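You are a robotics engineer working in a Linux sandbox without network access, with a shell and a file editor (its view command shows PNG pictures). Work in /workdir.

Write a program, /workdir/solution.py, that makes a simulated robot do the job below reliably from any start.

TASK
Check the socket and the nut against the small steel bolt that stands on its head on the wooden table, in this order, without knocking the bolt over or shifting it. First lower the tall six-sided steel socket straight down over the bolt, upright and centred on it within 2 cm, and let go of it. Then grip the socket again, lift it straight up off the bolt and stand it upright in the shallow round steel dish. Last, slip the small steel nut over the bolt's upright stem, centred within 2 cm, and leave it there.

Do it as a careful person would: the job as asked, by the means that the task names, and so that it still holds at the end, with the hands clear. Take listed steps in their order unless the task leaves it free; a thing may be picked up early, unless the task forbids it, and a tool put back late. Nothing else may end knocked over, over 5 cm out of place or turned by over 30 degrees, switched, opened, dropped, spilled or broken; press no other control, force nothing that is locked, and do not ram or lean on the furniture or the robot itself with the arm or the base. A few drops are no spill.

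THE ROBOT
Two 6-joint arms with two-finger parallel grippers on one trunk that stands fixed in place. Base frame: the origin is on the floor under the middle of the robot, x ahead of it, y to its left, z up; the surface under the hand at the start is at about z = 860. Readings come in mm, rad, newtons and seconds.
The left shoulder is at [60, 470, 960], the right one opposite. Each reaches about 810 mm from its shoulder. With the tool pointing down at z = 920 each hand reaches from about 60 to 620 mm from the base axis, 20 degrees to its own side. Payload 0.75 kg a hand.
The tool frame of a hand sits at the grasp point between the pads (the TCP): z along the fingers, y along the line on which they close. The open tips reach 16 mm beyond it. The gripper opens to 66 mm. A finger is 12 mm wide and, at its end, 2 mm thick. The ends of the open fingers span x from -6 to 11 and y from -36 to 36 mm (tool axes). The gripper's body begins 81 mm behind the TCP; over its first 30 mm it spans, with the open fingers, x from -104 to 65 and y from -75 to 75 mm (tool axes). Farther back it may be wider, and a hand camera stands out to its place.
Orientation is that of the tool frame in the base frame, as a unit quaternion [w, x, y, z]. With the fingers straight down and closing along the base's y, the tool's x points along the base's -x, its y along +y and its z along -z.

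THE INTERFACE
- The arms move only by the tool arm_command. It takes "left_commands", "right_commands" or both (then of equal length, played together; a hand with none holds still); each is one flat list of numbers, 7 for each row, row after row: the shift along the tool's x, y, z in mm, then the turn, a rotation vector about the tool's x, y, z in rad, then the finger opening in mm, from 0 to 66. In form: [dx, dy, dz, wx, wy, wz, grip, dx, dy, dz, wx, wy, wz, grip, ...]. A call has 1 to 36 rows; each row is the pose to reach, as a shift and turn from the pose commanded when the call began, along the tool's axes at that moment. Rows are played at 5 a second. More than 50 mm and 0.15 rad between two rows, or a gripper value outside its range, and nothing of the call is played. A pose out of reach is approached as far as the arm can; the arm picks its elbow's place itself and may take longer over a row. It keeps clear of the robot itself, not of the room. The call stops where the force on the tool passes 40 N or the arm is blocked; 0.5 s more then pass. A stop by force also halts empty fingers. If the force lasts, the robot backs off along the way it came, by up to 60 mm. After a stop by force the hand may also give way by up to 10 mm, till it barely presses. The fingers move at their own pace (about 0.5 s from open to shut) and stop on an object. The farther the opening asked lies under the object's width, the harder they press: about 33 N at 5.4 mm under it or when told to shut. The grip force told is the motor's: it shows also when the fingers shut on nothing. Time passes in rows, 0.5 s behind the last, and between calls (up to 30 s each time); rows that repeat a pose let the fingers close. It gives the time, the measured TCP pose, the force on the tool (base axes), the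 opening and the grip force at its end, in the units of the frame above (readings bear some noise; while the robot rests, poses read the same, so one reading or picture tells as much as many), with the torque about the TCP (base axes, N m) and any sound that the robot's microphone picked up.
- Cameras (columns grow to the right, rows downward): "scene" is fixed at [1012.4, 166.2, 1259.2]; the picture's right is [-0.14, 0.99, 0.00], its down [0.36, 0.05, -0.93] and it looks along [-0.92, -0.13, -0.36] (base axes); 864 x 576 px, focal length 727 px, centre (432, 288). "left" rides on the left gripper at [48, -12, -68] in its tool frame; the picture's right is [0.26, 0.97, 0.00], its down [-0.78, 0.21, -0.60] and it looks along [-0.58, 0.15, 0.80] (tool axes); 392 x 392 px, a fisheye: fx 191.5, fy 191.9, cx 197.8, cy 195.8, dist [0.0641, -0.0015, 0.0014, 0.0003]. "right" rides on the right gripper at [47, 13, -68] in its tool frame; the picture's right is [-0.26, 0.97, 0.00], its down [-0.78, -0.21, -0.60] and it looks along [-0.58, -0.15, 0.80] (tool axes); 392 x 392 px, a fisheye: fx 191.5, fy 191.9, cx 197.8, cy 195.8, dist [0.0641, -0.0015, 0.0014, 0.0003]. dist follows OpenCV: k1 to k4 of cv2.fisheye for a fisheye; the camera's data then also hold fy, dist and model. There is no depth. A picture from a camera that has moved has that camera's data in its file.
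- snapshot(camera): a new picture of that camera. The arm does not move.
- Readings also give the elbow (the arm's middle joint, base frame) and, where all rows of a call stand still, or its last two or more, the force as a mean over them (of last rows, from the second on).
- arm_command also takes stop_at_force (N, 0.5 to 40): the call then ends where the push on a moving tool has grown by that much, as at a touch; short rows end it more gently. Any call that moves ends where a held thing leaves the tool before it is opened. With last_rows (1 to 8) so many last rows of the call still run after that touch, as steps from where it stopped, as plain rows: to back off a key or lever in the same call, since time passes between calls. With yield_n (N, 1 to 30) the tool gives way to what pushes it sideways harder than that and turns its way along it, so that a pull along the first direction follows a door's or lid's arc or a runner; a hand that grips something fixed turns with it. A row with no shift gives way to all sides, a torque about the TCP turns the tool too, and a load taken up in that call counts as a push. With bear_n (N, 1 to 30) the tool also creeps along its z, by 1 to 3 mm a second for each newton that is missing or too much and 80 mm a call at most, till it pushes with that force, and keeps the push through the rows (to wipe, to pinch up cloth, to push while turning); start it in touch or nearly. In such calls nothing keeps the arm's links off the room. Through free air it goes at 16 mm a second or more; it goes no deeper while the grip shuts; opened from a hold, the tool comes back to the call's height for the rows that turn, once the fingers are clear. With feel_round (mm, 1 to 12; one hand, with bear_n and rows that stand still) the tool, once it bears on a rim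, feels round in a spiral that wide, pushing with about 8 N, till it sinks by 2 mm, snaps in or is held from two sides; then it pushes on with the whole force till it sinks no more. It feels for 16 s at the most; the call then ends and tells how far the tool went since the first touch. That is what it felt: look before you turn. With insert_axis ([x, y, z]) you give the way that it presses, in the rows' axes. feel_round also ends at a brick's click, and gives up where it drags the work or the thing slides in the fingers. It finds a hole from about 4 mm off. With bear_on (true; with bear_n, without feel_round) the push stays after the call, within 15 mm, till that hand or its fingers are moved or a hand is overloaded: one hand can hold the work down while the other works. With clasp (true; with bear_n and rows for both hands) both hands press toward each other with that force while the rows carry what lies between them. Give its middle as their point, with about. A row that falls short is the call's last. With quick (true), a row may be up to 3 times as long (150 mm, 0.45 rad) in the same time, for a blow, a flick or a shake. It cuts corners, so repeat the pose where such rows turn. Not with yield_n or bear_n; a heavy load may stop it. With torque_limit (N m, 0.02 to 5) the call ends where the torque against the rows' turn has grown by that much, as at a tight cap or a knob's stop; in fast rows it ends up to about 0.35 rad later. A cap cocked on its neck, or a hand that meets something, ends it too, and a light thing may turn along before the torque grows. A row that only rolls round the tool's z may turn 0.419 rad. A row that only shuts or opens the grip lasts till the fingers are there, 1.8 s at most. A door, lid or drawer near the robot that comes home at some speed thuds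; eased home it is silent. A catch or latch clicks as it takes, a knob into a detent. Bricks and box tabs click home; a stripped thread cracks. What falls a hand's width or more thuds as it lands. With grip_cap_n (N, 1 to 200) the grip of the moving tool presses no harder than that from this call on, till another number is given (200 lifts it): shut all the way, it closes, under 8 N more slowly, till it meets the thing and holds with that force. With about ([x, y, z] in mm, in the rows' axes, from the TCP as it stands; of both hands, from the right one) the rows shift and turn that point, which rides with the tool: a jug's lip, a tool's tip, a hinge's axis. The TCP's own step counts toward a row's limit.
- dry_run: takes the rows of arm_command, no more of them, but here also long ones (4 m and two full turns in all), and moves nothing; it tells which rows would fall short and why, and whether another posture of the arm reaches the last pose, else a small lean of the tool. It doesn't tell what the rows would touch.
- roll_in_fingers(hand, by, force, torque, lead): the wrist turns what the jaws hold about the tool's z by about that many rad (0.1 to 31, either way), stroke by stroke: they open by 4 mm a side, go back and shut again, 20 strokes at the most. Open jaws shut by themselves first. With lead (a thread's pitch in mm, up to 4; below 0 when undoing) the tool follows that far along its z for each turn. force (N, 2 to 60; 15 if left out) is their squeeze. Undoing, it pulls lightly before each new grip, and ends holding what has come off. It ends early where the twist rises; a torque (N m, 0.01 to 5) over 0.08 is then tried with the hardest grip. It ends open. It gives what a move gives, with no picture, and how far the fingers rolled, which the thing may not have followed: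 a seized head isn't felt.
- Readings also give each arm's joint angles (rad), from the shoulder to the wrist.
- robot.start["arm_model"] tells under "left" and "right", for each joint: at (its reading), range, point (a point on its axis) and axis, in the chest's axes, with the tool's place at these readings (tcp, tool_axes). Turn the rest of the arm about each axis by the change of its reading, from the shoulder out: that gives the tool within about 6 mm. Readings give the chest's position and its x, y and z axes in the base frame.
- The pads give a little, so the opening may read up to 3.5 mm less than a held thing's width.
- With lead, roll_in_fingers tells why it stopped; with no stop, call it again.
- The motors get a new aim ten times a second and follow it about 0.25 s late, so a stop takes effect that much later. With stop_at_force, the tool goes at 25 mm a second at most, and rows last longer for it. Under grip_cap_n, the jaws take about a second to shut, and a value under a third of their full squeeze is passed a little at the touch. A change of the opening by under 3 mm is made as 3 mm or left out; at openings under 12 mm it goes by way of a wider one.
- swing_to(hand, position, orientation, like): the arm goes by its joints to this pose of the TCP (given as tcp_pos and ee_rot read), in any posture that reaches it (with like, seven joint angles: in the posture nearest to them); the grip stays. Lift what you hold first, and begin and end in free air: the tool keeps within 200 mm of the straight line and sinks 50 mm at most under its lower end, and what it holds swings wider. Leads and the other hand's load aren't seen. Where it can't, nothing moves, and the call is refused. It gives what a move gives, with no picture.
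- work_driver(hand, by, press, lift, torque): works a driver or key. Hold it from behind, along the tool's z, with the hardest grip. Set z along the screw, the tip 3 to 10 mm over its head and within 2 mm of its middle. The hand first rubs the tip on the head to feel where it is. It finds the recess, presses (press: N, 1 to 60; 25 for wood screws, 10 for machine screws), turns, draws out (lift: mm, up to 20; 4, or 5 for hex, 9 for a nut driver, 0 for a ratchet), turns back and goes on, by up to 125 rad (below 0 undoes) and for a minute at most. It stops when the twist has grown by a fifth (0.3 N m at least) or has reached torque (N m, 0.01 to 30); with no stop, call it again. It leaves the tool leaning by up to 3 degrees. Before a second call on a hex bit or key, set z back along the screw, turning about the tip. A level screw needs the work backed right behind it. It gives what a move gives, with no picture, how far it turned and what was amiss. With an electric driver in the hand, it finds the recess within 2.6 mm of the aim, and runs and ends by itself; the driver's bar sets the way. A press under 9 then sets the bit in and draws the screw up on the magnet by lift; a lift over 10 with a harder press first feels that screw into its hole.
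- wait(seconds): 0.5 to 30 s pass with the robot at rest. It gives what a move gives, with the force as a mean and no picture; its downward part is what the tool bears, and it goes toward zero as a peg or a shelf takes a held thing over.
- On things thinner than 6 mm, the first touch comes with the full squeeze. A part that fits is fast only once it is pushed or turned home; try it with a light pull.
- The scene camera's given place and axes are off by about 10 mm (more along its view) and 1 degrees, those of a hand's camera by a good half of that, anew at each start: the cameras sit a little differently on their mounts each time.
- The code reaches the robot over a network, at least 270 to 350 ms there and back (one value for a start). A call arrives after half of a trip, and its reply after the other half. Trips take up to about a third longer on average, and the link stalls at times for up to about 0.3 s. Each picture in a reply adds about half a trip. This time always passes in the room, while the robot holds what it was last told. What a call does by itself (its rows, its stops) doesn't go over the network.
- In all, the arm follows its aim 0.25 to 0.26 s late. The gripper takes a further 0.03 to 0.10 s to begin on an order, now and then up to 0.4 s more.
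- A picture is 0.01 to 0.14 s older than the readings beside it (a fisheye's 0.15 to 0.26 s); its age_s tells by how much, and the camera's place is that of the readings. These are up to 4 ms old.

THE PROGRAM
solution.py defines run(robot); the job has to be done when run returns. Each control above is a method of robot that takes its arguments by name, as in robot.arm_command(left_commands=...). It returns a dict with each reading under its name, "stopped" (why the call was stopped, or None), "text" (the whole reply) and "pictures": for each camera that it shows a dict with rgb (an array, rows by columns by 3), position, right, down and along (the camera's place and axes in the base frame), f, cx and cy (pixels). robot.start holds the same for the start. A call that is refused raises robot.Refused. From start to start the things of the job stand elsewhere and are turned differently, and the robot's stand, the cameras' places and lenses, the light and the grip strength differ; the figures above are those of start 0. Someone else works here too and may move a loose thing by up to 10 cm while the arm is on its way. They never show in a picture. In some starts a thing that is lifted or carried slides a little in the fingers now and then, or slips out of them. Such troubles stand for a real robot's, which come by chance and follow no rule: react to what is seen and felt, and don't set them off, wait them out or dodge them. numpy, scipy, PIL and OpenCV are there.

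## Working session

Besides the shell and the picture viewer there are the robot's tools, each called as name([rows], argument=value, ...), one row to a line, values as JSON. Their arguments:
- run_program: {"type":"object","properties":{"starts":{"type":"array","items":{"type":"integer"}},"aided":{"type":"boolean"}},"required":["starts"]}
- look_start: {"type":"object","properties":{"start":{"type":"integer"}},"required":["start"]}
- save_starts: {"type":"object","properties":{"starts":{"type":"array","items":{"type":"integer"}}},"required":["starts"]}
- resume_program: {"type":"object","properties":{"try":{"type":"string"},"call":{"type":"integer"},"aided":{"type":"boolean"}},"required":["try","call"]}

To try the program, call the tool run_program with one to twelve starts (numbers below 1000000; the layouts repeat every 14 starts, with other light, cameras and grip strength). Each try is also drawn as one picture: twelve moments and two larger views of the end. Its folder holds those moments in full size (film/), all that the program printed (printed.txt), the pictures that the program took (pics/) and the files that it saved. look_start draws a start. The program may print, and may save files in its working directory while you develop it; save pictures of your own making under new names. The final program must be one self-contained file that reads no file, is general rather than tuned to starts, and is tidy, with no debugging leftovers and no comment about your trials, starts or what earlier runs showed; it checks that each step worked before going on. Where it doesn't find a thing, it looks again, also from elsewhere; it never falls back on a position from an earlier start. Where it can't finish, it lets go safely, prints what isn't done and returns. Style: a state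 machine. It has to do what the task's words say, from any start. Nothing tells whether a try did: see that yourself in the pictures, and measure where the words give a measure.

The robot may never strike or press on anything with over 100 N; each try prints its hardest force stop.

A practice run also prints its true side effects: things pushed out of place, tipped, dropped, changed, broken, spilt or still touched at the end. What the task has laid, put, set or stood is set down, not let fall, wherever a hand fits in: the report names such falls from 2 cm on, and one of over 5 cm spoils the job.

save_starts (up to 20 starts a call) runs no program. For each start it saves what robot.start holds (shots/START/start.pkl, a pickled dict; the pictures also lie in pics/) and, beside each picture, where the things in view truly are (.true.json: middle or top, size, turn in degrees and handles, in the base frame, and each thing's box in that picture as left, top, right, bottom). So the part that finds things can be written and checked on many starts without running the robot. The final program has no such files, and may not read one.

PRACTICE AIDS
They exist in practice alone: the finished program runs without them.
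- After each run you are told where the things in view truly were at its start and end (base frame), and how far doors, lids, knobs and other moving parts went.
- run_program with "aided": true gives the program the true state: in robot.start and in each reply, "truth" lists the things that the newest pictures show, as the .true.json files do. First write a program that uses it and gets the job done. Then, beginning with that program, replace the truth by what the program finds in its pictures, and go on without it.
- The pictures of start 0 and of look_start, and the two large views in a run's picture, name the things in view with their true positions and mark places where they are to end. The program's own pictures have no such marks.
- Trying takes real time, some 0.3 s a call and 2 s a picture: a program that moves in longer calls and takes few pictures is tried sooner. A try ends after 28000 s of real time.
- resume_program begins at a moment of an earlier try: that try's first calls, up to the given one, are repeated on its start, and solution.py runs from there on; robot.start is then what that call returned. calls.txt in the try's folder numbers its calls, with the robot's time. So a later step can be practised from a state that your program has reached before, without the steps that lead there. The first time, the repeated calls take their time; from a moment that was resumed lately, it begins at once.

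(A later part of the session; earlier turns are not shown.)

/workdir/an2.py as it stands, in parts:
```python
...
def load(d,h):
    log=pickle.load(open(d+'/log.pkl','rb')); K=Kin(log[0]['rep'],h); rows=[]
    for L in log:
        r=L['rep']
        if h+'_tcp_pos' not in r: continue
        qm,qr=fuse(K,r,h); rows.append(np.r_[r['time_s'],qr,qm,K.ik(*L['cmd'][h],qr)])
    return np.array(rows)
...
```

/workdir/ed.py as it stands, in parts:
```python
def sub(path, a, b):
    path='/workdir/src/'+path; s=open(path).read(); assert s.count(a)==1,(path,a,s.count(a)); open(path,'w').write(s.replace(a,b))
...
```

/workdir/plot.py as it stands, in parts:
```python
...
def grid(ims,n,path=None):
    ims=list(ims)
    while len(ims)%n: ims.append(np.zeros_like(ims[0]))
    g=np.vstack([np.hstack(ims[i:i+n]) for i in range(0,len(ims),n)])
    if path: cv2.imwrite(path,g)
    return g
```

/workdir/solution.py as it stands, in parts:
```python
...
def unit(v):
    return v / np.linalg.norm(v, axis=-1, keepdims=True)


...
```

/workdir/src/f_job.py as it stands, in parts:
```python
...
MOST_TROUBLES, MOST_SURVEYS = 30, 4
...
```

```bash
cd /workdir && python t_slip.py 042; python t_rounds.py 042; grep -E "^held nut|gripped|TROUBLE|^== (take|bring|line)" runs/042_start146/notes.txt | awk '/^held/ && NF>0 {n=split($0,a,"]"); split(a[2],b," "); if (length(b)>1) next} {print}' | cut -c1-130 | tail -120
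```

```text
042_start146 52 bring deep rel world [-0.4 -0.9  2.8] from [449. 172. 907.] to [516.  67. 904.] tilt 0 gap 26.9 rows 19
042_start146 57 bring deep rel world [-0.3 -0.4  4.1] from [ 516.   67. 1003.] to [ 580.   30. 1007.] tilt 1 gap 26.9 rows 13
042_start146 65 recover deep rel world [ 1.7  0.2 -4.7] from [556.   7. 937.] to [510.  56. 936.] tilt 1 gap 26.9 rows 12
042_start146 205 bring deep rel world [-0.7  0.3  4.8] from [511.  55. 937.] to [584.  26. 937.] tilt 1 gap 26.9 rows 13
042_start146 257 bring deep rel world [ 2.1 -0.6 -2.1] from [593.  66. 928.] to [643. 121. 936.] tilt 1 gap 26.9 rows 13
042_start146 375 recover nut rel world [-0.2 -3.2  1.7] from [527. -62. 885.] to [507. -84. 887.] tilt 1 gap 17.9 rows 10
042_start146 520 bring nut rel world [-2.2  0.1 -1.1] from [507. -42. 910.] to [566. -17. 912.] tilt 1 gap 17.9 rows 12
042_start146 889 bring nut rel world [ 6.7 -6.4 -4.1] from [555.   5. 910.] to [563. -16. 913.] tilt 1 gap 17.9 rows 19
042_start146 897 recover nut rel world [ 3.  -1.9  3.2] from [565.  17. 914.] to [519. -32. 919.] tilt 10 gap 17.9 rows 12
042_start146 1067 bring nut rel world [-1.3  1.  -1.6] from [507. -46. 910.] to [566. -16. 910.] tilt 1 gap 17.9 rows 12
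042_start146 1107 bring nut rel world [-5.   0.5  0. ] from [526. -64. 909.] to [573. -11. 909.] tilt 1 gap 17.9 rows 12
042_start146 1113 line_up nut rel world [ 4.1 -0.4 -0.5] from [562.  24. 912.] to [556.   7. 912.] tilt 1 gap 17.9 rows 9
042_start210 50 bring deep rel world [-0.8 -1.8 -1.2] from [300. 216. 905.] to [332.  62. 904.] tilt 1 gap 26.8 rows 23
042_start210 167 bring nut rel world [2.5 3.2 0.5] from [ 273. -189.  877.] to [319. -79. 881.] tilt 0 gap 17.8 rows 18
042_start210 329 recover nut rel world [0.1 3.9 0.9] from [346. -11. 911.] to [299. -61. 916.] tilt 2 gap 17.8 rows 13
042_start210 367 bring nut rel world [-4.  -1.4 -0.4] from [301. -58. 911.] to [366. -26. 910.] tilt 0 gap 17.8 rows 13
042_start215 97 take deep rel world [-0.1 -0.4 -7.8] from [440.  12. 892.] to [439.  13. 892.] tilt 0 gap 27.1 rows 3
042_start215 159 bring nut rel world [2.3 0.7 1.6] from [ 402. -104.  879.] to [415. -61. 873.] tilt 1 gap 18.0 rows 16
042_start215 163 bring nut rel world [ 3.8  1.8 -3. ] from [416. -60. 909.] to [458.  -4. 916.] tilt 1 gap 18.0 rows 23
042_start215 299 recover nut rel world [ 0.1 -0.  -2.4] from [438.  11. 914.] to [413. -50. 912.] tilt 2 gap 18.0 rows 12
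042_start215 384 bring nut rel world [ 0.3  1.1 -1.9] from [457.  -5. 910.] to [428.  35. 912.] tilt 2 gap 18.0 rows 10
042_start215 474 line_up nut rel world [-0.2 -0.7 -2.2] from [440.  13. 896.] to [438.  12. 903.] tilt 3 gap 18.0 rows 3
042_start235 209 line_up nut rel world [ 1.7 -2.   0.3] from [382.  33. 910.] to [376.  53. 909.] tilt 0 gap 17.9 rows 10
042_start245 51 bring deep rel world [-0.6 -0.7 -6.2] from [294. 102. 903.] to [370.  31. 892.] tilt 0 gap 26.7 rows 16
042_start247 102 bring deep rel world [-0.9  0.8 -2. ] from [461. 137. 930.] to [531.  52. 932.] tilt 0 gap 26.6 rows 17
042_start146
   526 dips 7 believed yaw -0.1 true 1.0 tilt 1 2 bolt [555.0, 6.0] [0. 0.] maxtilt 0 off [-0.3  0. ] z -0.24 0.11 bring
   570 dips 12 believed yaw 1.8 true 2.3 tilt 0 3 bolt [555.0, 6.0] [0. 0.] maxtilt 0 off [-0.4  0.2] z 3.05 0.04 bring
   668 dips 11 believed yaw -2.2 true -2.3 tilt 0 2 bolt [555.0, 6.0] [0. 0.] maxtilt 1 off [0.3 0.8] z 0.22 0.3 recover
   845 dips 13 believed yaw -0.4 true 1.0 tilt 0 1 bolt [555.0, 6.0] [0. 0.] maxtilt 1 off [-0.4 -0.1] z 0.29 0.06 bring
   942 dips 7 believed yaw 2.1 true 3.0 tilt 1 1 bolt [555.0, 6.0] [0. 0.] maxtilt 0 off [0.1 0.2] z 1.54 -0.1 bring
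   983 dips 14 believed yaw -3.0 true -2.0 tilt 1 0 bolt [555.0, 6.0] [0. 1.] maxtilt 0 off [-0.5 -0.1] z -0.01 0.5 recover
   1113 dips 5 believed yaw 0.0 true 0.7 tilt 1 1 bolt [555.0, 7.0] [ 0. -1.] maxtilt 1 off [ 0.1 -0.2] z 0.04 -5.89 set_down
042_start210
   179 dips 8 believed yaw -0.8 true 0.6 tilt 0 1 bolt [346.0, -11.0] [0. 0.] maxtilt 0 off [0.2 0.5] z -0.24 0.16 bring
   228 dips 16 believed yaw 2.9 true 5.0 tilt 0 1 bolt [346.0, -11.0] [0. 0.] maxtilt 0 off [-0.1  0.5] z 0.01 0.26 bring
   280 dips 11 believed yaw -2.8 true -1.0 tilt 0 1 bolt [346.0, -11.0] [0. 0.] maxtilt 0 off [0.4 0.4] z -0.46 -0.4 recover
   373 dips 2 believed yaw 0.0 true 0.0 tilt 0 2 bolt [346.0, -11.0] [0. 0.] maxtilt 0 off [0.2 0.2] z -3.5 -4.21 set_down
042_start215
   169 dips 8 believed yaw 0.4 true 0.9 tilt 1 2 bolt [439.0, 13.0] [0. 0.] maxtilt 1 off [-0.4 -0.8] z 0.33 0.49 bring
   226 dips 6 believed yaw 1.9 true 1.5 tilt 0 1 bolt [439.0, 13.0] [0. 0.] maxtilt 0 off [-0.1  0.1] z -0.25 0.29 bring
   262 dips 7 believed yaw -1.7 true -1.9 tilt 0 0 bolt [439.0, 13.0] [0. 0.] maxtilt 0 off [-0.2 -0.4] z -0.21 0.44 recover
   344 dips 6 believed yaw -0.3 true 0.4 tilt 0 2 bolt [439.0, 13.0] [0. 0.] maxtilt 1 off [0.5 0.6] z -0.47 0.03 bring
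   429 dips 7 believed yaw 3.1 true 4.4 tilt 0 3 bolt [439.0, 13.0] [0. 0.] maxtilt 1 off [ 0.2 -0.2] z -0.52 0.18 bring
   521 dips 2 believed yaw -1.7 true 0.0 tilt 0 1 bolt [439.0, 13.0] [0. 0.] maxtilt 0 off [-0.1  0.1] z -2.11 -4.59 set_down
042_start235
   209 dips 1 believed yaw 0.5 true -0.9 tilt 0 2 bolt [376.0, 53.0] [0. 0.] maxtilt 0 off [0.1 0. ] z -4.82 -4.82 set_down
042_start245
   172 dips 2 believed yaw 0.5 true 0.6 tilt 0 2 bolt [424.0, -16.0] [0. 0.] maxtilt 0 off [-0.3 -0.3] z -0.23 -5.59 set_down
042_start247
   168 dips 3 believed yaw 0.0 true -1.0 tilt 0 2 bolt [384.0, 198.0] [0. 0.] maxtilt 0 off [ 0.1 -0.4] z -0.35 -3.61 set_down
042_start259
   178 dips 3 believed yaw -0.1 true 0.0 tilt 0 1 bolt [425.0, -17.0] [0. 0.] maxtilt 0 off [-0.2 -0.5] z -0.21 -5.14 set_down
gripped 17.9 [ -1.53  -0.3    0.57   3.73 -10.6    3.3 ]
held nut [  0.     0.06   0.3    0.36 -22.8   -0.62] 0.83
== bring 412 right [('deep', [641, 154, 896], 0), ('bolt', [555, 6, 876], 0), ('part', [644, 153, 873], 0), ('nut', [509, -82, 881
held nut [  0.     0.1    0.23  -0.11 -14.04   1.59] 0.83
held nut [-0.    0.05  0.13  0.22 -3.65 -0.24] 0.83
held nut [  0.    -0.01   0.35   0.39 -24.49  -0.72] 0.83
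held nut [-0.01 -0.02  0.03 -0.12  3.97  0.16] 0.83
held nut [  0.     0.02   0.24   0.58 -15.8   -1.09] 0.83
held nut [-0.   -0.04  0.2   0.31 -9.82 -0.58] 0.67
TROUBLE the nut has slid in the fingers [551.12  13.34 931.3 ]
held nut [-0.    0.05  0.04  0.37 -5.76  3.56] 0.75
== take 453 right [('deep', [641, 154, 896], 0), ('bolt', [555, 6, 876], 0), ('part', [644, 153, 873], 0), ('nut', [508, -45, 865]
gripped 17.9 [ -1.04  -0.08   0.25   5.25 -19.21   4.79]
held nut [-0.   -0.02 -0.   -0.05  0.53 -0.59] 0.5
== bring 466 right [('deep', [641, 154, 896], 0), ('bolt', [555, 6, 876], 0), ('part', [644, 153, 873], 0), ('nut', [508, -46, 879
held nut [-0.   -0.04  0.   -0.22 -0.27  0.65] 0.42
held nut [-0.   -0.09  0.05 -0.31 -6.22  2.1 ] 0.42
held nut [  0.    -0.04   0.07   0.11 -11.01   0.27] 0.5
held nut [  0.    -0.11   0.07  -0.37 -10.74   2.61] 0.42
TROUBLE the nut has slid in the fingers [550.52  18.95 925.09]
held nut [-0.   -0.01  0.01  0.13  0.61  7.17] 0.7
== take 504 right [('deep', [641, 154, 896], 0), ('bolt', [555, 6, 876], 0), ('part', [644, 153, 873], 0), ('nut', [508, -44, 865]
gripped 17.9 [-0.03  0.1  -0.51 12.88 -9.7  11.48]
held nut [-0.   -0.04 -0.02 -0.27 -2.31 -0.96] 0.5
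== bring 518 right [('deep', [641, 154, 896], 0), ('bolt', [555, 6, 876], 0), ('part', [644, 153, 873], 0), ('nut', [506, -42, 877
held nut [-0.   -0.05  0.02 -0.39 -0.84 -1.22] 0.42
held nut [-0.   -0.06  0.01 -0.39 -1.19 -1.23] 0.42
held nut [-0.   -0.06  0.02 -0.09 -4.39 -0.73] 0.5
held nut [-0.   -0.06  0.   -0.08 -3.63 -0.6 ] 0.58
== line_up 526 right [('deep', [641, 154, 896], 0), ('bolt', [555, 6, 876], 0), ('part', [644, 153, 873], 0), ('nut', [568, 21, 91
held nut [-0.   -0.05 -0.01 -0.17 -2.19 -0.62] 0.5
== bring 564 right [('deep', [641, 154, 896], 0), ('bolt', [555, 6, 876], 0), ('part', [644, 153, 873], 0), ('nut', [555, 5, 913],
held nut [-0.   -0.08 -0.01  0.17 -4.2  -1.43] 0.5
held nut [-0.   -0.07  0.01  0.51 -8.34 -2.05] 0.58
held nut [-0.   -0.05  0.    0.26 -6.19 -1.5 ] 0.5
== line_up 570 right [('deep', [641, 154, 896], 0), ('bolt', [555, 6, 876], 0), ('part', [644, 153, 873], 0), ('nut', [565, 16, 91
held nut [-0.   -0.09 -0.01  0.45 -1.03 -1.93] 0.33
== bring 618 right [('deep', [641, 154, 896], 0), ('bolt', [555, 6, 876], 0), ('part', [644, 153, 873], 0), ('nut', [556, 7, 914],
held nut [-0.   -0.08  0.01  0.69 -7.53 -2.1 ] 0.58
TROUBLE the nut has slid in the fingers [538.79  34.16 929.3 ]
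held nut [-0.   -0.02  0.   -0.36  0.46 -3.05] 0.8
== take 644 right [('deep', [641, 154, 896], 0), ('bolt', [555, 6, 876], 0), ('part', [644, 153, 873], 0), ('nut', [488, -5, 865],
gripped 17.9 [-0.13 -0.26 -0.5   1.46 -9.29  1.78]
held nut [ -0.     0.08  -0.02  -0.36 -25.95  -0.08] 0.85
== bring 659 right [('deep', [641, 154, 896], 0), ('bolt', [555, 6, 876], 0), ('part', [644, 153, 873], 0), ('nut', [487, -5, 876]
held nut [  0.     0.05  -0.01  -0.18 -26.29  -3.59] 0.9
held nut [ -0.     0.11  -0.03   0.76 -12.78   2.47] 0.8
held nut [  0.     0.1   -0.04   1.06 -15.53   2.13] 0.85
held nut [  0.     0.09  -0.03   0.69 -12.02   1.51] 0.75
== line_up 668 right [('deep', [641, 154, 896], 0), ('bolt', [555, 6, 876], 0), ('part', [644, 153, 873], 0), ('nut', [574, 1, 912
held nut [  0.     0.11   0.     1.01 -12.83   4.18] 0.76
TROUBLE the nut does not go over the bolt [542.86  10.74 930.96]
held nut [ -0.     0.14  -0.01   0.12 -17.74   1.96] 0.75
== take 737 right [('deep', [641, 154, 896], 0), ('bolt', [555, 6, 876], 0), ('part', [644, 153, 873], 0), ('nut', [508, -44, 865]
gripped 17.9 [-1.32 -0.47 -0.44  8.44 -4.34  7.62]
held nut [ 0.    0.03  0.86  0.12  7.78 -2.34] 0.42
== bring 752 right [('deep', [641, 154, 896], 0), ('bolt', [555, 6, 876], 0), ('part', [644, 153, 873], 0), ('nut', [507, -43, 877
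held nut [-0.    0.04  0.68  0.21 23.81 -2.88] 0.5
TROUBLE the nut has slid in the fingers [493.4  -40.57 923.51]
held nut [-0.    0.02  0.04  0.2  -0.55 -2.79] 0.42
== take 775 right [('deep', [641, 154, 896], 0), ('bolt', [555, 6, 876], 0), ('part', [644, 153, 873], 0), ('nut', [465, -65, 865]
gripped 17.9 [ -0.89  -0.41  -0.68   5.88 -11.87   5.37]
held nut [-0.    0.04 -0.06  0.35 -3.65  0.19] 0.33
TROUBLE the nut has slid in the fingers [450.25 -62.43 891.94]
held nut [-0.   -0.02 -0.    0.03 -0.32 -2.73] 0.84
== take 814 right [('deep', [641, 154, 896], 0), ('bolt', [555, 6, 876], 0), ('part', [644, 153, 873], 0), ('nut', [428, -84, 865]
gripped 17.9 [-0.49 -0.25  0.72 -0.53 -6.51 -0.38]
held nut [ 0.01  0.16  0.1   0.2  -9.51  3.56] 0.92
== bring 827 right [('deep', [641, 154, 896], 0), ('bolt', [555, 6, 876], 0), ('part', [644, 153, 873], 0), ('nut', [428, -85, 879
held nut [  0.     0.09   0.16   0.49 -17.5    1.08] 0.92
held nut [  0.     0.07   0.18   0.23 -22.33   1.51] 0.92
held nut [ -0.     0.01   0.11   0.24 -13.71  -0.64] 0.92
held nut [  0.01  -0.04   0.16   0.38 -11.83  -4.39] 0.8
held nut [-0.    0.13 -0.22 -0.76 16.48  3.82] 0.92
held nut [  0.     0.02   0.24   0.44 -23.99   0.55] 0.83
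held nut [-0.   -0.03  0.    0.18 -6.8  -2.35] 0.92
== line_up 845 right [('deep', [641, 154, 896], 0), ('bolt', [555, 6, 876], 0), ('part', [644, 153, 873], 0), ('nut', [564, 18, 91
held nut [  0.    -0.     0.18   0.21 -19.27  -0.51] 0.83
== bring 889 right [('deep', [641, 154, 896], 0), ('bolt', [555, 6, 876], 0), ('part', [644, 153, 873], 0), ('nut', [555, 5, 910],
held nut [ -0.     0.     0.04   0.04 -15.91   0.25] 0.67
held nut [  0.    -0.02   0.03   0.15 -15.13   0.79] 0.75
held nut [  0.    -0.04   0.06  -0.14 -15.72   0.51] 0.5
TROUBLE the nut has slid in the fingers [549.93  20.42 922.73]
held nut [-0.    0.05 -0.48 -0.92  0.63  0.49] 0.75
== take 918 right [('deep', [641, 154, 896], 0), ('bolt', [555, 6, 876], 0), ('part', [644, 153, 873], 0), ('nut', [508, -44, 865]
gripped 17.9 [-0.49 -0.37 -0.92  3.49 -9.63  3.47]
held nut [  0.     0.07   0.08   0.55 -25.49   3.34] 0.85
== bring 932 right [('deep', [641, 154, 896], 0), ('bolt', [555, 6, 876], 0), ('part', [644, 153, 873], 0), ('nut', [507, -44, 877
held nut [ -0.01   0.1    0.07   1.17 -20.     2.1 ] 0.85
held nut [ -0.     0.12   0.11   0.89 -19.43   6.32] 0.8
held nut [ -0.     0.13   0.1    1.53 -21.     5.  ] 0.8
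held nut [ -0.     0.11   0.02   0.96 -17.6    6.73] 0.85
== line_up 942 right [('deep', [641, 154, 896], 0), ('bolt', [555, 6, 876], 0), ('part', [644, 153, 873], 0), ('nut', [559, 16, 91
held nut [ -0.     0.13   0.11   1.65 -23.67   4.77] 0.75
== bring 977 right [('deep', [641, 154, 896], 0), ('bolt', [555, 6, 876], 0), ('part', [644, 153, 873], 0), ('nut', [556, 7, 915],
held nut [ -0.     0.14   0.12   0.89 -22.81   4.11] 0.75
held nut [ -0.     0.04   0.13   0.37 -33.53   2.3 ] 0.9
held nut [  0.     0.07   0.14   0.92 -30.51   4.87] 0.8
== line_up 983 right [('deep', [641, 154, 896], 0), ('bolt', [555, 6, 876], 0), ('part', [644, 153, 873], 0), ('nut', [561, 15, 91
held nut [ -0.     0.12   0.1    1.18 -22.67   5.67] 0.85
TROUBLE the nut does not go over the bolt [541.28  10.52 927.23]
held nut [ -0.     0.11   0.01  -0.29 -18.    -0.31] 0.75
== take 1052 right [('deep', [641, 154, 896], 0), ('bolt', [555, 7, 876], 0), ('part', [644, 153, 873], 0), ('nut', [508, -45, 865
gripped 17.9 [ -0.15  -0.34  -0.44   9.08 -10.64   8.23]
held nut [-0.    0.08 -0.08 -0.28 -5.3   1.31] 0.42
== bring 1065 right [('deep', [641, 154, 896], 0), ('bolt', [555, 7, 876], 0), ('part', [644, 153, 873], 0), ('nut', [508, -45, 87
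held nut [ 0.    0.08  0.   -0.62 -9.24  1.37] 0.42
held nut [  0.     0.06   0.02  -0.23 -17.11  -0.28] 0.42
TROUBLE the nut has slid in the fingers [552.44 -12.77 924.9 ]
held nut [0.   0.04 0.   0.3  3.42 4.2 ] 0.75
== take 1092 right [('deep', [641, 154, 896], 0), ('bolt', [555, 7, 876], 0), ('part', [644, 153, 873], 0), ('nut', [527, -63, 865
gripped 17.9 [ -0.69   0.1   -0.41   7.84 -15.05   8.49]
held nut [ -0.    -0.21  -0.07   1.47 -15.11  -1.18] 0.85
== bring 1105 right [('deep', [641, 154, 896], 0), ('bolt', [555, 7, 876], 0), ('part', [644, 153, 873], 0), ('nut', [526, -63, 87
held nut [ -0.01  -0.26  -0.08   1.77 -13.31   4.69] 0.8
held nut [ -0.    -0.3   -0.06   0.23 -12.5    2.65] 0.9
held nut [-0.   -0.22 -0.1   0.27 -9.77 -0.65] 0.95
held nut [ -0.01  -0.13  -0.09   1.69 -17.11   1.92] 0.95
== line_up 1113 right [('deep', [641, 154, 896], 0), ('bolt', [555, 7, 876], 0), ('part', [644, 153, 873], 0), ('nut', [562, 24, 9
held nut [ -0.    -0.19  -0.12   1.36 -16.93  -1.25] 0.95
```

```bash
cd /workdir && python - <<'EOF'
import pickle,cv2,numpy as np
from plot import grid
L=pickle.load(open('runs/042_start146/log.pkl','rb')); ims=[]
for i,l in enumerate(L[:190]):
    if l['name']=='snapshot' and (26<i<37 or 58<i<62 or 79<i<91 or 121<i<134 or 176<i<186) and l['args']['camera']=='left':
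        p=l['rep']['pictures']['left']; im=np.clip((np.asarray(p['rgb'],float)+14)*3.3-14,0,255).astype(np.uint8)[::-1,::-1,::-1].copy()
        cv2.putText(im,f"{i} {l['tag']}",(5,15),0,.5,(0,255,0)); ims.append(im)
grid(ims[:20],5,'pics/a.png')
EOF
```

```text
(no output)
```

View /workdir/pics/a.png

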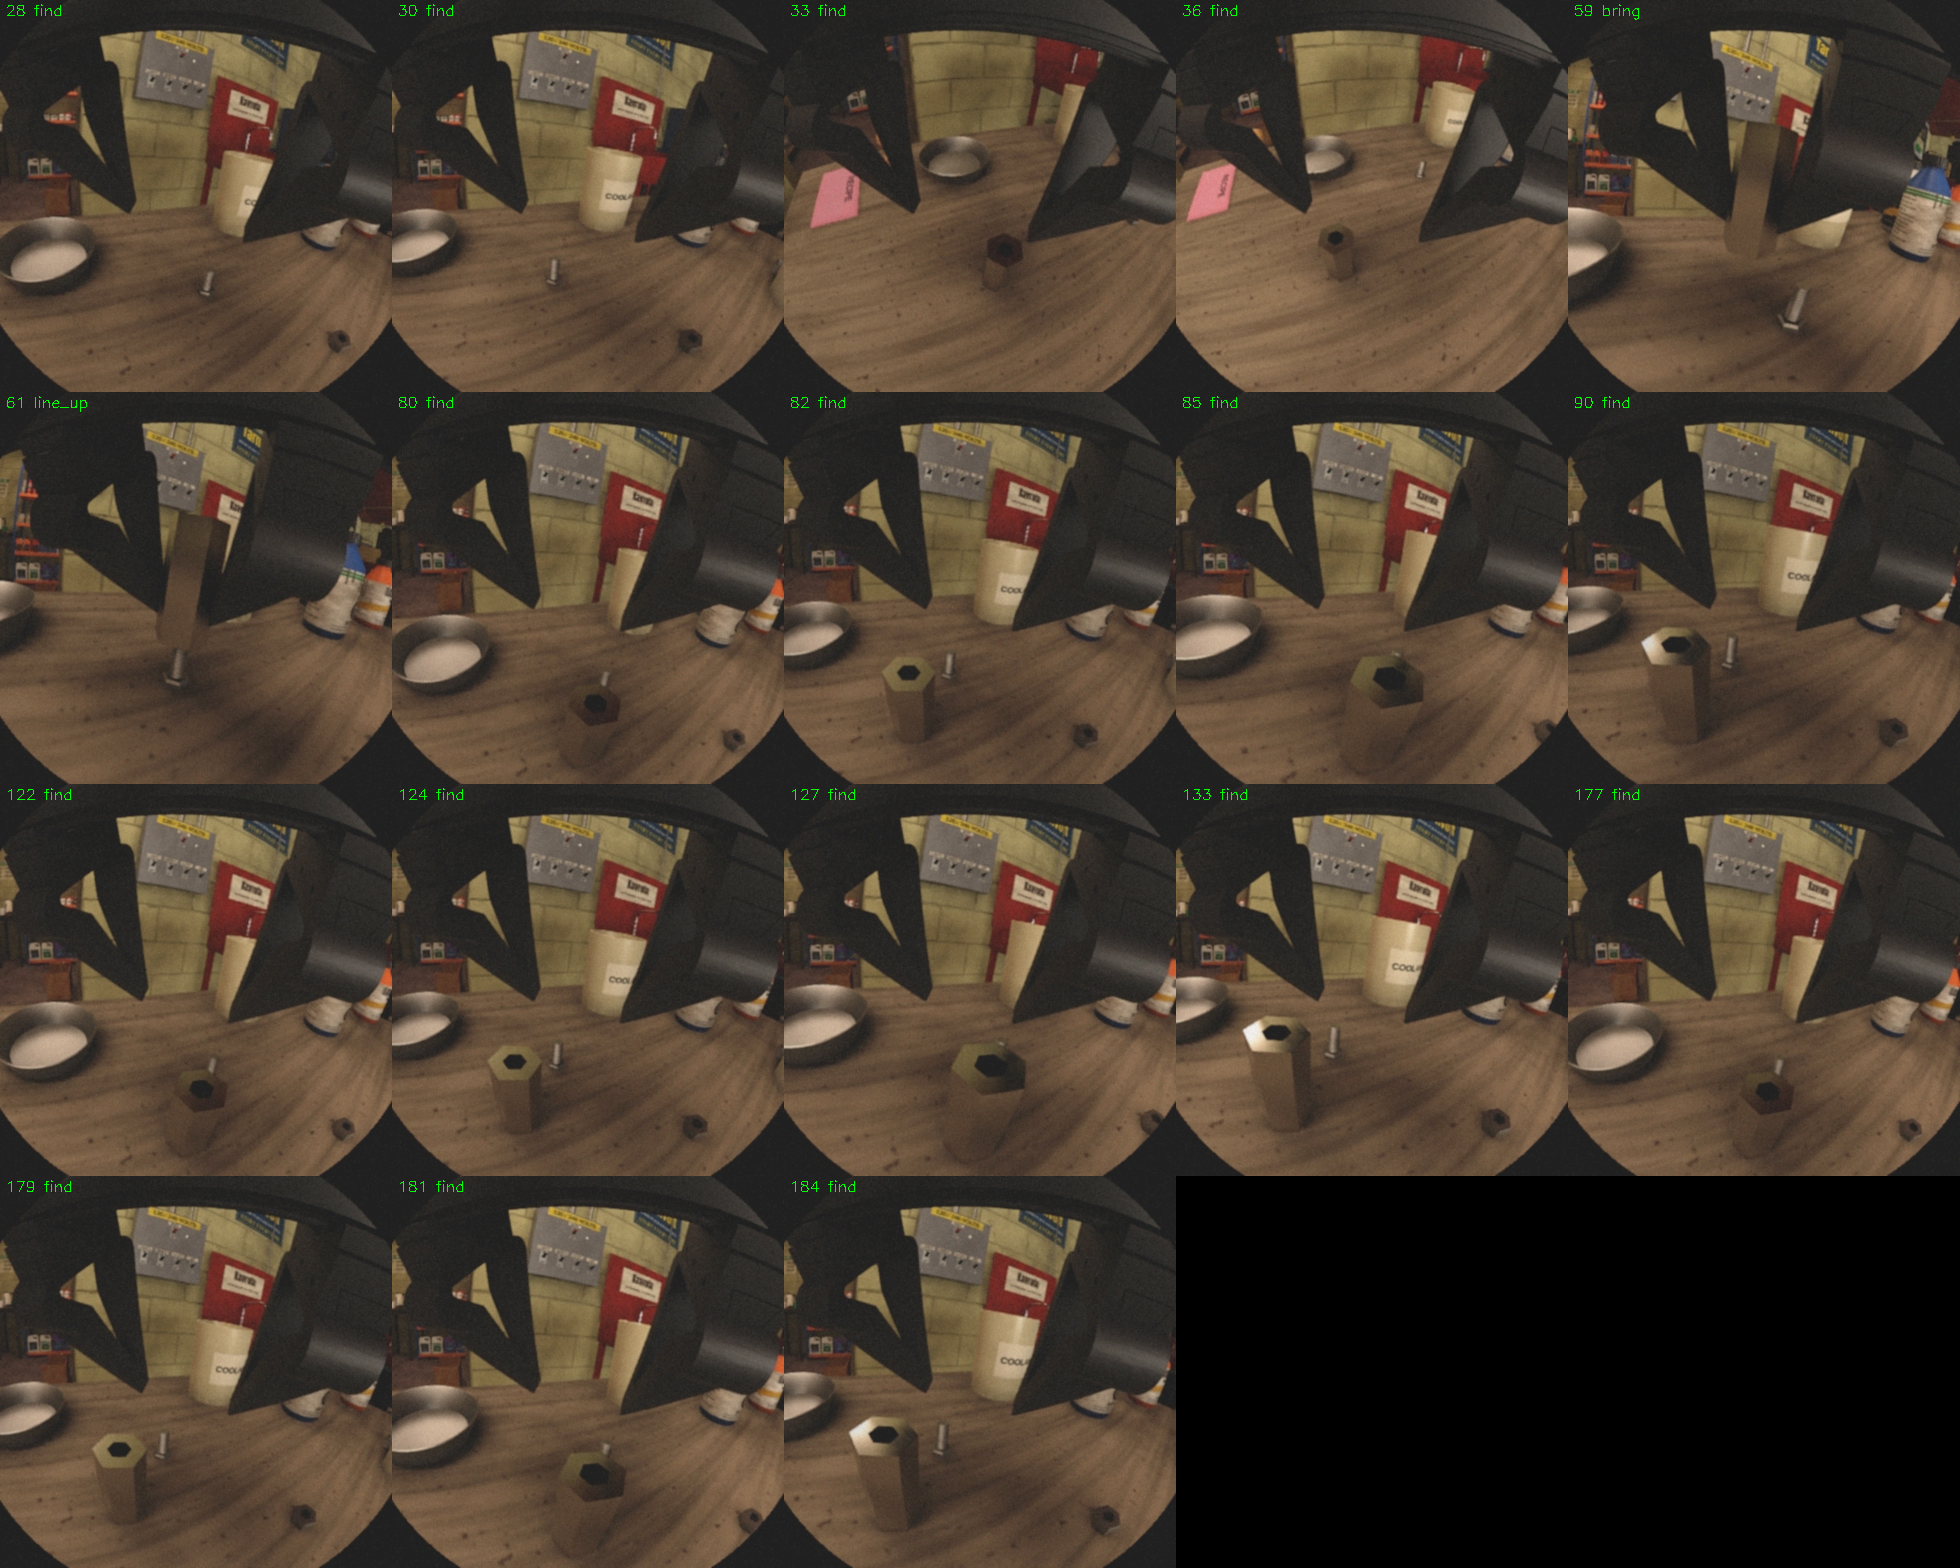

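```bash
cd /workdir && grep -n "def open_spot" -A32 src/e_hand.py && grep -n "MOST_TROUBLES" src/*.py && cat build.sh
```

```text
459:    def open_spot(self):
460-        """A place with room for the load and the hand, a little nearer to the shoulder, and the azimuth to hold it at."""
461-        heights, load, best = self.ground.heights(self.places), self.carried(), (np.inf, None, None)
462-        near = load.p + 40 * unit((self.kin.shoulder - load.p) * [1, 1, 0])
463-        for rank, spot in enumerate(self.ground.open_spots(heights, near)[:150]):
464-            if rank / 60 < best[0]:
465-                azimuths = [heading(load.R[:, 0]), *self.any_turn(spot)]
466-                cost, azimuth = self.best_turn(spot, self.held, azimuths, heights, self.tool(), best[0])
467-                best = min(best, (cost + rank / 60, spot, azimuth), key=first)
468-        if best[0] == np.inf:
469-            raise OutOfReach(f"the {self.hand} hand finds no place for the {self.load.name}")
470-        return best[1:]
471-
472-    def back_off(self):
473-        """Opens the empty fingers and takes them straight up, clear of the things of the job."""
474-        self.set_fingers(OPEN, OPEN)
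475-        if self.tool().p[2] < TABLE_Z + 95:
476-            self.rise(TABLE_Z + 105 - self.tool().p[2])
src/f_job.py:18:MOST_TROUBLES, MOST_SURVEYS = 30, 4
src/f_job.py:174:        if self.troubles >= MOST_TROUBLES:
src/f_job.py:197:        if self.troubles > MOST_TROUBLES + 3:
src/f_job.py:199:        return self.recover if self.troubles <= MOST_TROUBLES + 1 else self.finish
# sh build.sh -> dev build (logs); sh build.sh final -> clean build
if [ "$1" = final ]; then cat src/0_head.py src/a_geom.py src/a_gfit.py src/b_survey.py src/c_*.py src/d_arm.py src/e_hand.py src/f_job.py | grep -vE '^ *note(_state)?\(' > solution.py
else cat src/a_geom.py src/a_gfit.py src/b_survey.py src/c_*.py src/d_arm.py src/rec.py src/e_hand.py src/f_job.py src/z_dev.py > solution.py; fi
python -c "import ast;ast.parse(open('solution.py').read())"
```

```bash
cd /workdir && cat src/f_job.py
```

```text
# ---------------------------------------------------------------- the job

class Step:
    """Puts a thing on a target, to rest at `level`. At the height `entry` the two must line up within `fit`,
    and where the fit is close, with their six sides parallel."""

    def __init__(self, words, thing, target, level, entry=None, fit=None):
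        self.words, self.thing, self.target, self.level, self.entry, self.fit = words, thing, target, level, entry, fit
        self.close = fit is not None and fit < 0.5


STEPS = [Step("lower the socket over the bolt", SOCKET, BOLT, 0.0, BOLT.head, 0.7),
         Step("stand the socket in the dish", SOCKET, DISH, DISH.floor),
         Step("slip the nut over the bolt", NUT, BOLT, BOLT.head, BOLT.height, 0.25)]
THINGS = (DISH, SOCKET, NUT, BOLT)
MOST_TROUBLES, MOST_SURVEYS = 30, 4


class Job:
    """The state machine. Each state does its part, checks it and returns the next state;
    a Trouble raised in any of them leads to `recover`."""

    def __init__(self, robot):
        self.places, self.guesses, self.to_do = {}, {}, list(STEPS)
        self.ground = Ground()
        self.hands = [Hand(robot, hand, self.places, self.ground) for hand in ("right", "left")]
        self.hand = self.unable = self.azimuth = self.views = None
        self.surveys = self.troubles = self.misses = 0

    @property
    def step(self):
        return self.to_do[0]

    def use(self, hand):
        """Makes this the working hand, with the other one out of the way."""
        if self.hand not in (None, hand):
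            self.hand.move_over(self.hand.parked())
        self.hand = hand
        return hand

    def turns(self, hand):
        """The azimuths at which the thing may go on its target."""
        target = self.places[self.step.target]
        return flats(target) if self.step.close else hand.any_turn(target.p)

    def plan(self, hand):
        return hand.plan_grasp(self.step.thing, self.step.target, self.turns(hand))

    def best_hand(self):
        """The hand that does the step most easily; the working one where there is little to choose."""
        ends = np.array([self.places[self.step.thing].p, self.places[self.step.target].p])
        return min(self.hands, key=lambda hand: min(self.plan(hand)[0], 60) + across(ends, hand.kin.shoulder).max() / 500
                   - 0.3 * (hand is self.hand) + 3 * (hand is self.unable))

    def begin(self):
        for hand in self.hands:
            hand.travel(hand.parked())
        return self.survey

    def survey(self):
        """Looks over the whole table, and lists where each missing thing may be."""
        if self.surveys == MOST_SURVEYS:
            return self.finish
        views = {}
        for hand in self.hands:
            self.use(hand)
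            if self.surveys:
                hand.move_over(hand.parked())
            views[hand] = hand.survey_table(self.surveys % 3)
        if not self.surveys:
            self.hand.survey.join(self.hands[0].survey)
            for hand in self.hands:
                for view in views[hand]:
                    self.ground.add(view)
        for shape in [shape for shape in THINGS if shape not in self.places]:
            forms = (shape, FALLEN) if shape is SOCKET and self.surveys else (shape,)
            found = sorted((guess for hand in self.hands for form in forms for guess in
                            hand.candidates(form, views[hand], np.array([450.0, 60 * hand.side]), 290.0)), key=first)
            best = found[-1][1]
            self.guesses[shape] = [best] + [place for _, place in found if across(place, best) > 60][-1:]
            note("guesses", shape.name, np.array(self.guesses[shape])[:, :2].round().tolist(), np.array([f[0] for f in found[:-5:-1]]))
            self.next_guess(shape)
        self.surveys += 1
        return self.find

    def next_guess(self, shape):
        if shape not in self.places and self.guesses[shape]:
            self.places[shape] = standing(self.guesses[shape].pop(0), 0.0)
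        return shape in self.places

    def find(self):
        """Chooses the hand for the step, and has it look closely at the target and the thing."""
        thing, target = self.step.thing, self.step.target
        if not (self.next_guess(thing) and self.next_guess(target)):
            if self.surveys > 1:
                self.unable = self.hand          # so that the other camera has the next close look
            return self.survey
        hand = self.use(self.best_hand())
        if across(self.places[thing].p, self.places[target].p) > 30:
            hand.inspect(target)
            self.guesses[target] = []
        form = hand.inspect(thing)
        self.guesses[thing] = []
        return {SEATED: self.verify, FALLEN: self.finish}.get(form, self.take)

    def take(self):
        hand, step = self.hand, self.step
        if self.best_hand() is not hand:
            self.use(self.best_hand())
            return self.find
        cost, azimuth, lean = self.plan(hand)
        if cost == np.inf:
            raise OutOfReach(f"the {hand.hand} hand cannot take the {step.thing.name} to the {step.target.name}")
        hand.pick(step.thing, azimuth, lean)
        hand.lift_clear()
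        hand.look_holding()
        return self.bring

    def bring(self):
        self.azimuth, self.views = self.hand.bring_to(self.step.target, self.turns(self.hand))
        return self.line_up

    def line_up(self):
        """Centres the thing over the target, and gets it past the place where the two must fit."""
        hand, step = self.hand, self.step
        target = self.places[step.target]
        if step.close:
            twist = np.radians((0, 2, -2)[self.misses % 3])
            self.azimuth += wrap(flats(target)[0] - self.azimuth, np.pi / 3) + twist
        over = step.target.height + MARGIN
        for height in (over,) if step.close else (over, step.level + 13):
            hand.travel(hand.holding_at(target.p + UP * height, self.azimuth), 6.0)
            if step.close:
                hand.lower(target.p + UP * (step.entry + 5), hand.held.p, 2.0)
            hand.look_holding()
            target = hand.confirm(step.target, self.views)
        if step.entry is None or hand.thread(target.p + UP * step.entry, step.fit, 6 if step.close else 3):
            return self.set_down
        self.misses += 1
        hand.lift_clear()
        if self.misses % 3 == 0:
            raise Trouble(f"the {step.thing.name} does not go over the {step.target.name}")
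        return self.bring

    def set_down(self):
        hand, step = self.hand, self.step
        if hand.lower(self.places[step.target].p + UP * step.level, hand.held.p, 0.8) > 3:
            hand.look()
            if hand.lower(self.places[step.target].p + UP * step.level, hand.held.p, 0.8) > 3:
                raise Trouble(f"the {step.thing.name} does not come to rest on the {step.target.name}")
        hand.release()
        return self.verify

    def verify(self):
        """Checks in new pictures that the thing stands upright where it belongs."""
        hand, step = self.hand, self.step
        form = hand.inspect(step.thing)
        off = across(self.places[step.thing].p, self.places[step.target].p)
        if form is not (SEATED if step.thing is NUT else step.thing) or off > (35 if step.target is DISH else 8):
            raise Trouble(f"the {form.name} is {off:.0f} mm off the {step.target.name}")
        print(f"Done: {step.words} ({off:.1f} mm off centre).")
        self.to_do.pop(0)
        self.unable, self.misses = None, 0
        return self.find if self.to_do else self.finish

    def recover(self):
        """Frees the hand, so that the step can begin again."""
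        hand = self.hand
        if hand.load:
            hand.put_aside()
        hand.back_off()
        if self.troubles >= MOST_TROUBLES:
            return self.finish
        return self.find if self.guesses else self.survey

    def finish(self):
        hand = self.hand
        if hand.load:
            hand.lower(np.r_[hand.carried().p[:2], TABLE_Z], hand.held.p, 0.5)
            hand.release()
        hand.back_off()
        hand.move_over(hand.parked())

    def after(self, trouble):
        """The state that follows a trouble."""
        print(f"Trouble: {trouble}.")
        self.hand = hand = self.hand or self.hands[0]
        note("TROUBLE", trouble, hand.tool().p)
        self.troubles += 1
        if isinstance(trouble, Slipped) and hand.load:
            self.places[hand.load] = standing(np.r_[hand.carried().p[:2], TABLE_Z], 0.0)
            hand.load = None
        if isinstance(trouble, OutOfReach):
            self.unable = hand
        if self.troubles > MOST_TROUBLES + 3:
            return None
        return self.recover if self.troubles <= MOST_TROUBLES + 1 else self.finish

    def run(self):
        state = self.begin
        while state:
            note_state(self, state)
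            try:
                state = state()
            except (Trouble, ValueError) as trouble:          # the latter from a fit that has no solution
                state = self.after(trouble)
        for step in self.to_do:
            print(f"Not done: {step.words}.")


def run(robot):
    Job(robot).run()
```

```bash
cd /workdir && python - <<'E'
from ed import sub
sub('e_hand.py','''a little nearer to the shoulder, and the azimuth''','''a little nearer to the robot, and the azimuth''')
sub('e_hand.py','''near = load.p + 40 * unit((self.kin.shoulder - load.p) * [1, 1, 0])''','''near = load.p - [40, 0, 0]''')
sub('f_job.py','MOST_TROUBLES, MOST_SURVEYS = 30, 4','MOST_TROUBLES, MOST_SURVEYS = 40, 4')
E
sh build.sh final && python t_lint.py && cp solution.py final_v5.py && diff final_v4.py final_v5.py; wc -l solution.py
```

```text
edges unused {'eye'}
attrs set()
1739 lines; long: []
[]
1511c1511
<         """A place with room for the load and the hand, a little nearer to the shoulder, and the azimuth to hold it at."""
---
>         """A place with room for the load and the hand, a little nearer to the robot, and the azimuth to hold it at."""
1513c1513
<         near = load.p + 40 * unit((self.kin.shoulder - load.p) * [1, 1, 0])
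---
>         near = load.p - [40, 0, 0]
1545c1545
< MOST_TROUBLES, MOST_SURVEYS = 30, 4
---
> MOST_TROUBLES, MOST_SURVEYS = 40, 4
1738 solution.py
```

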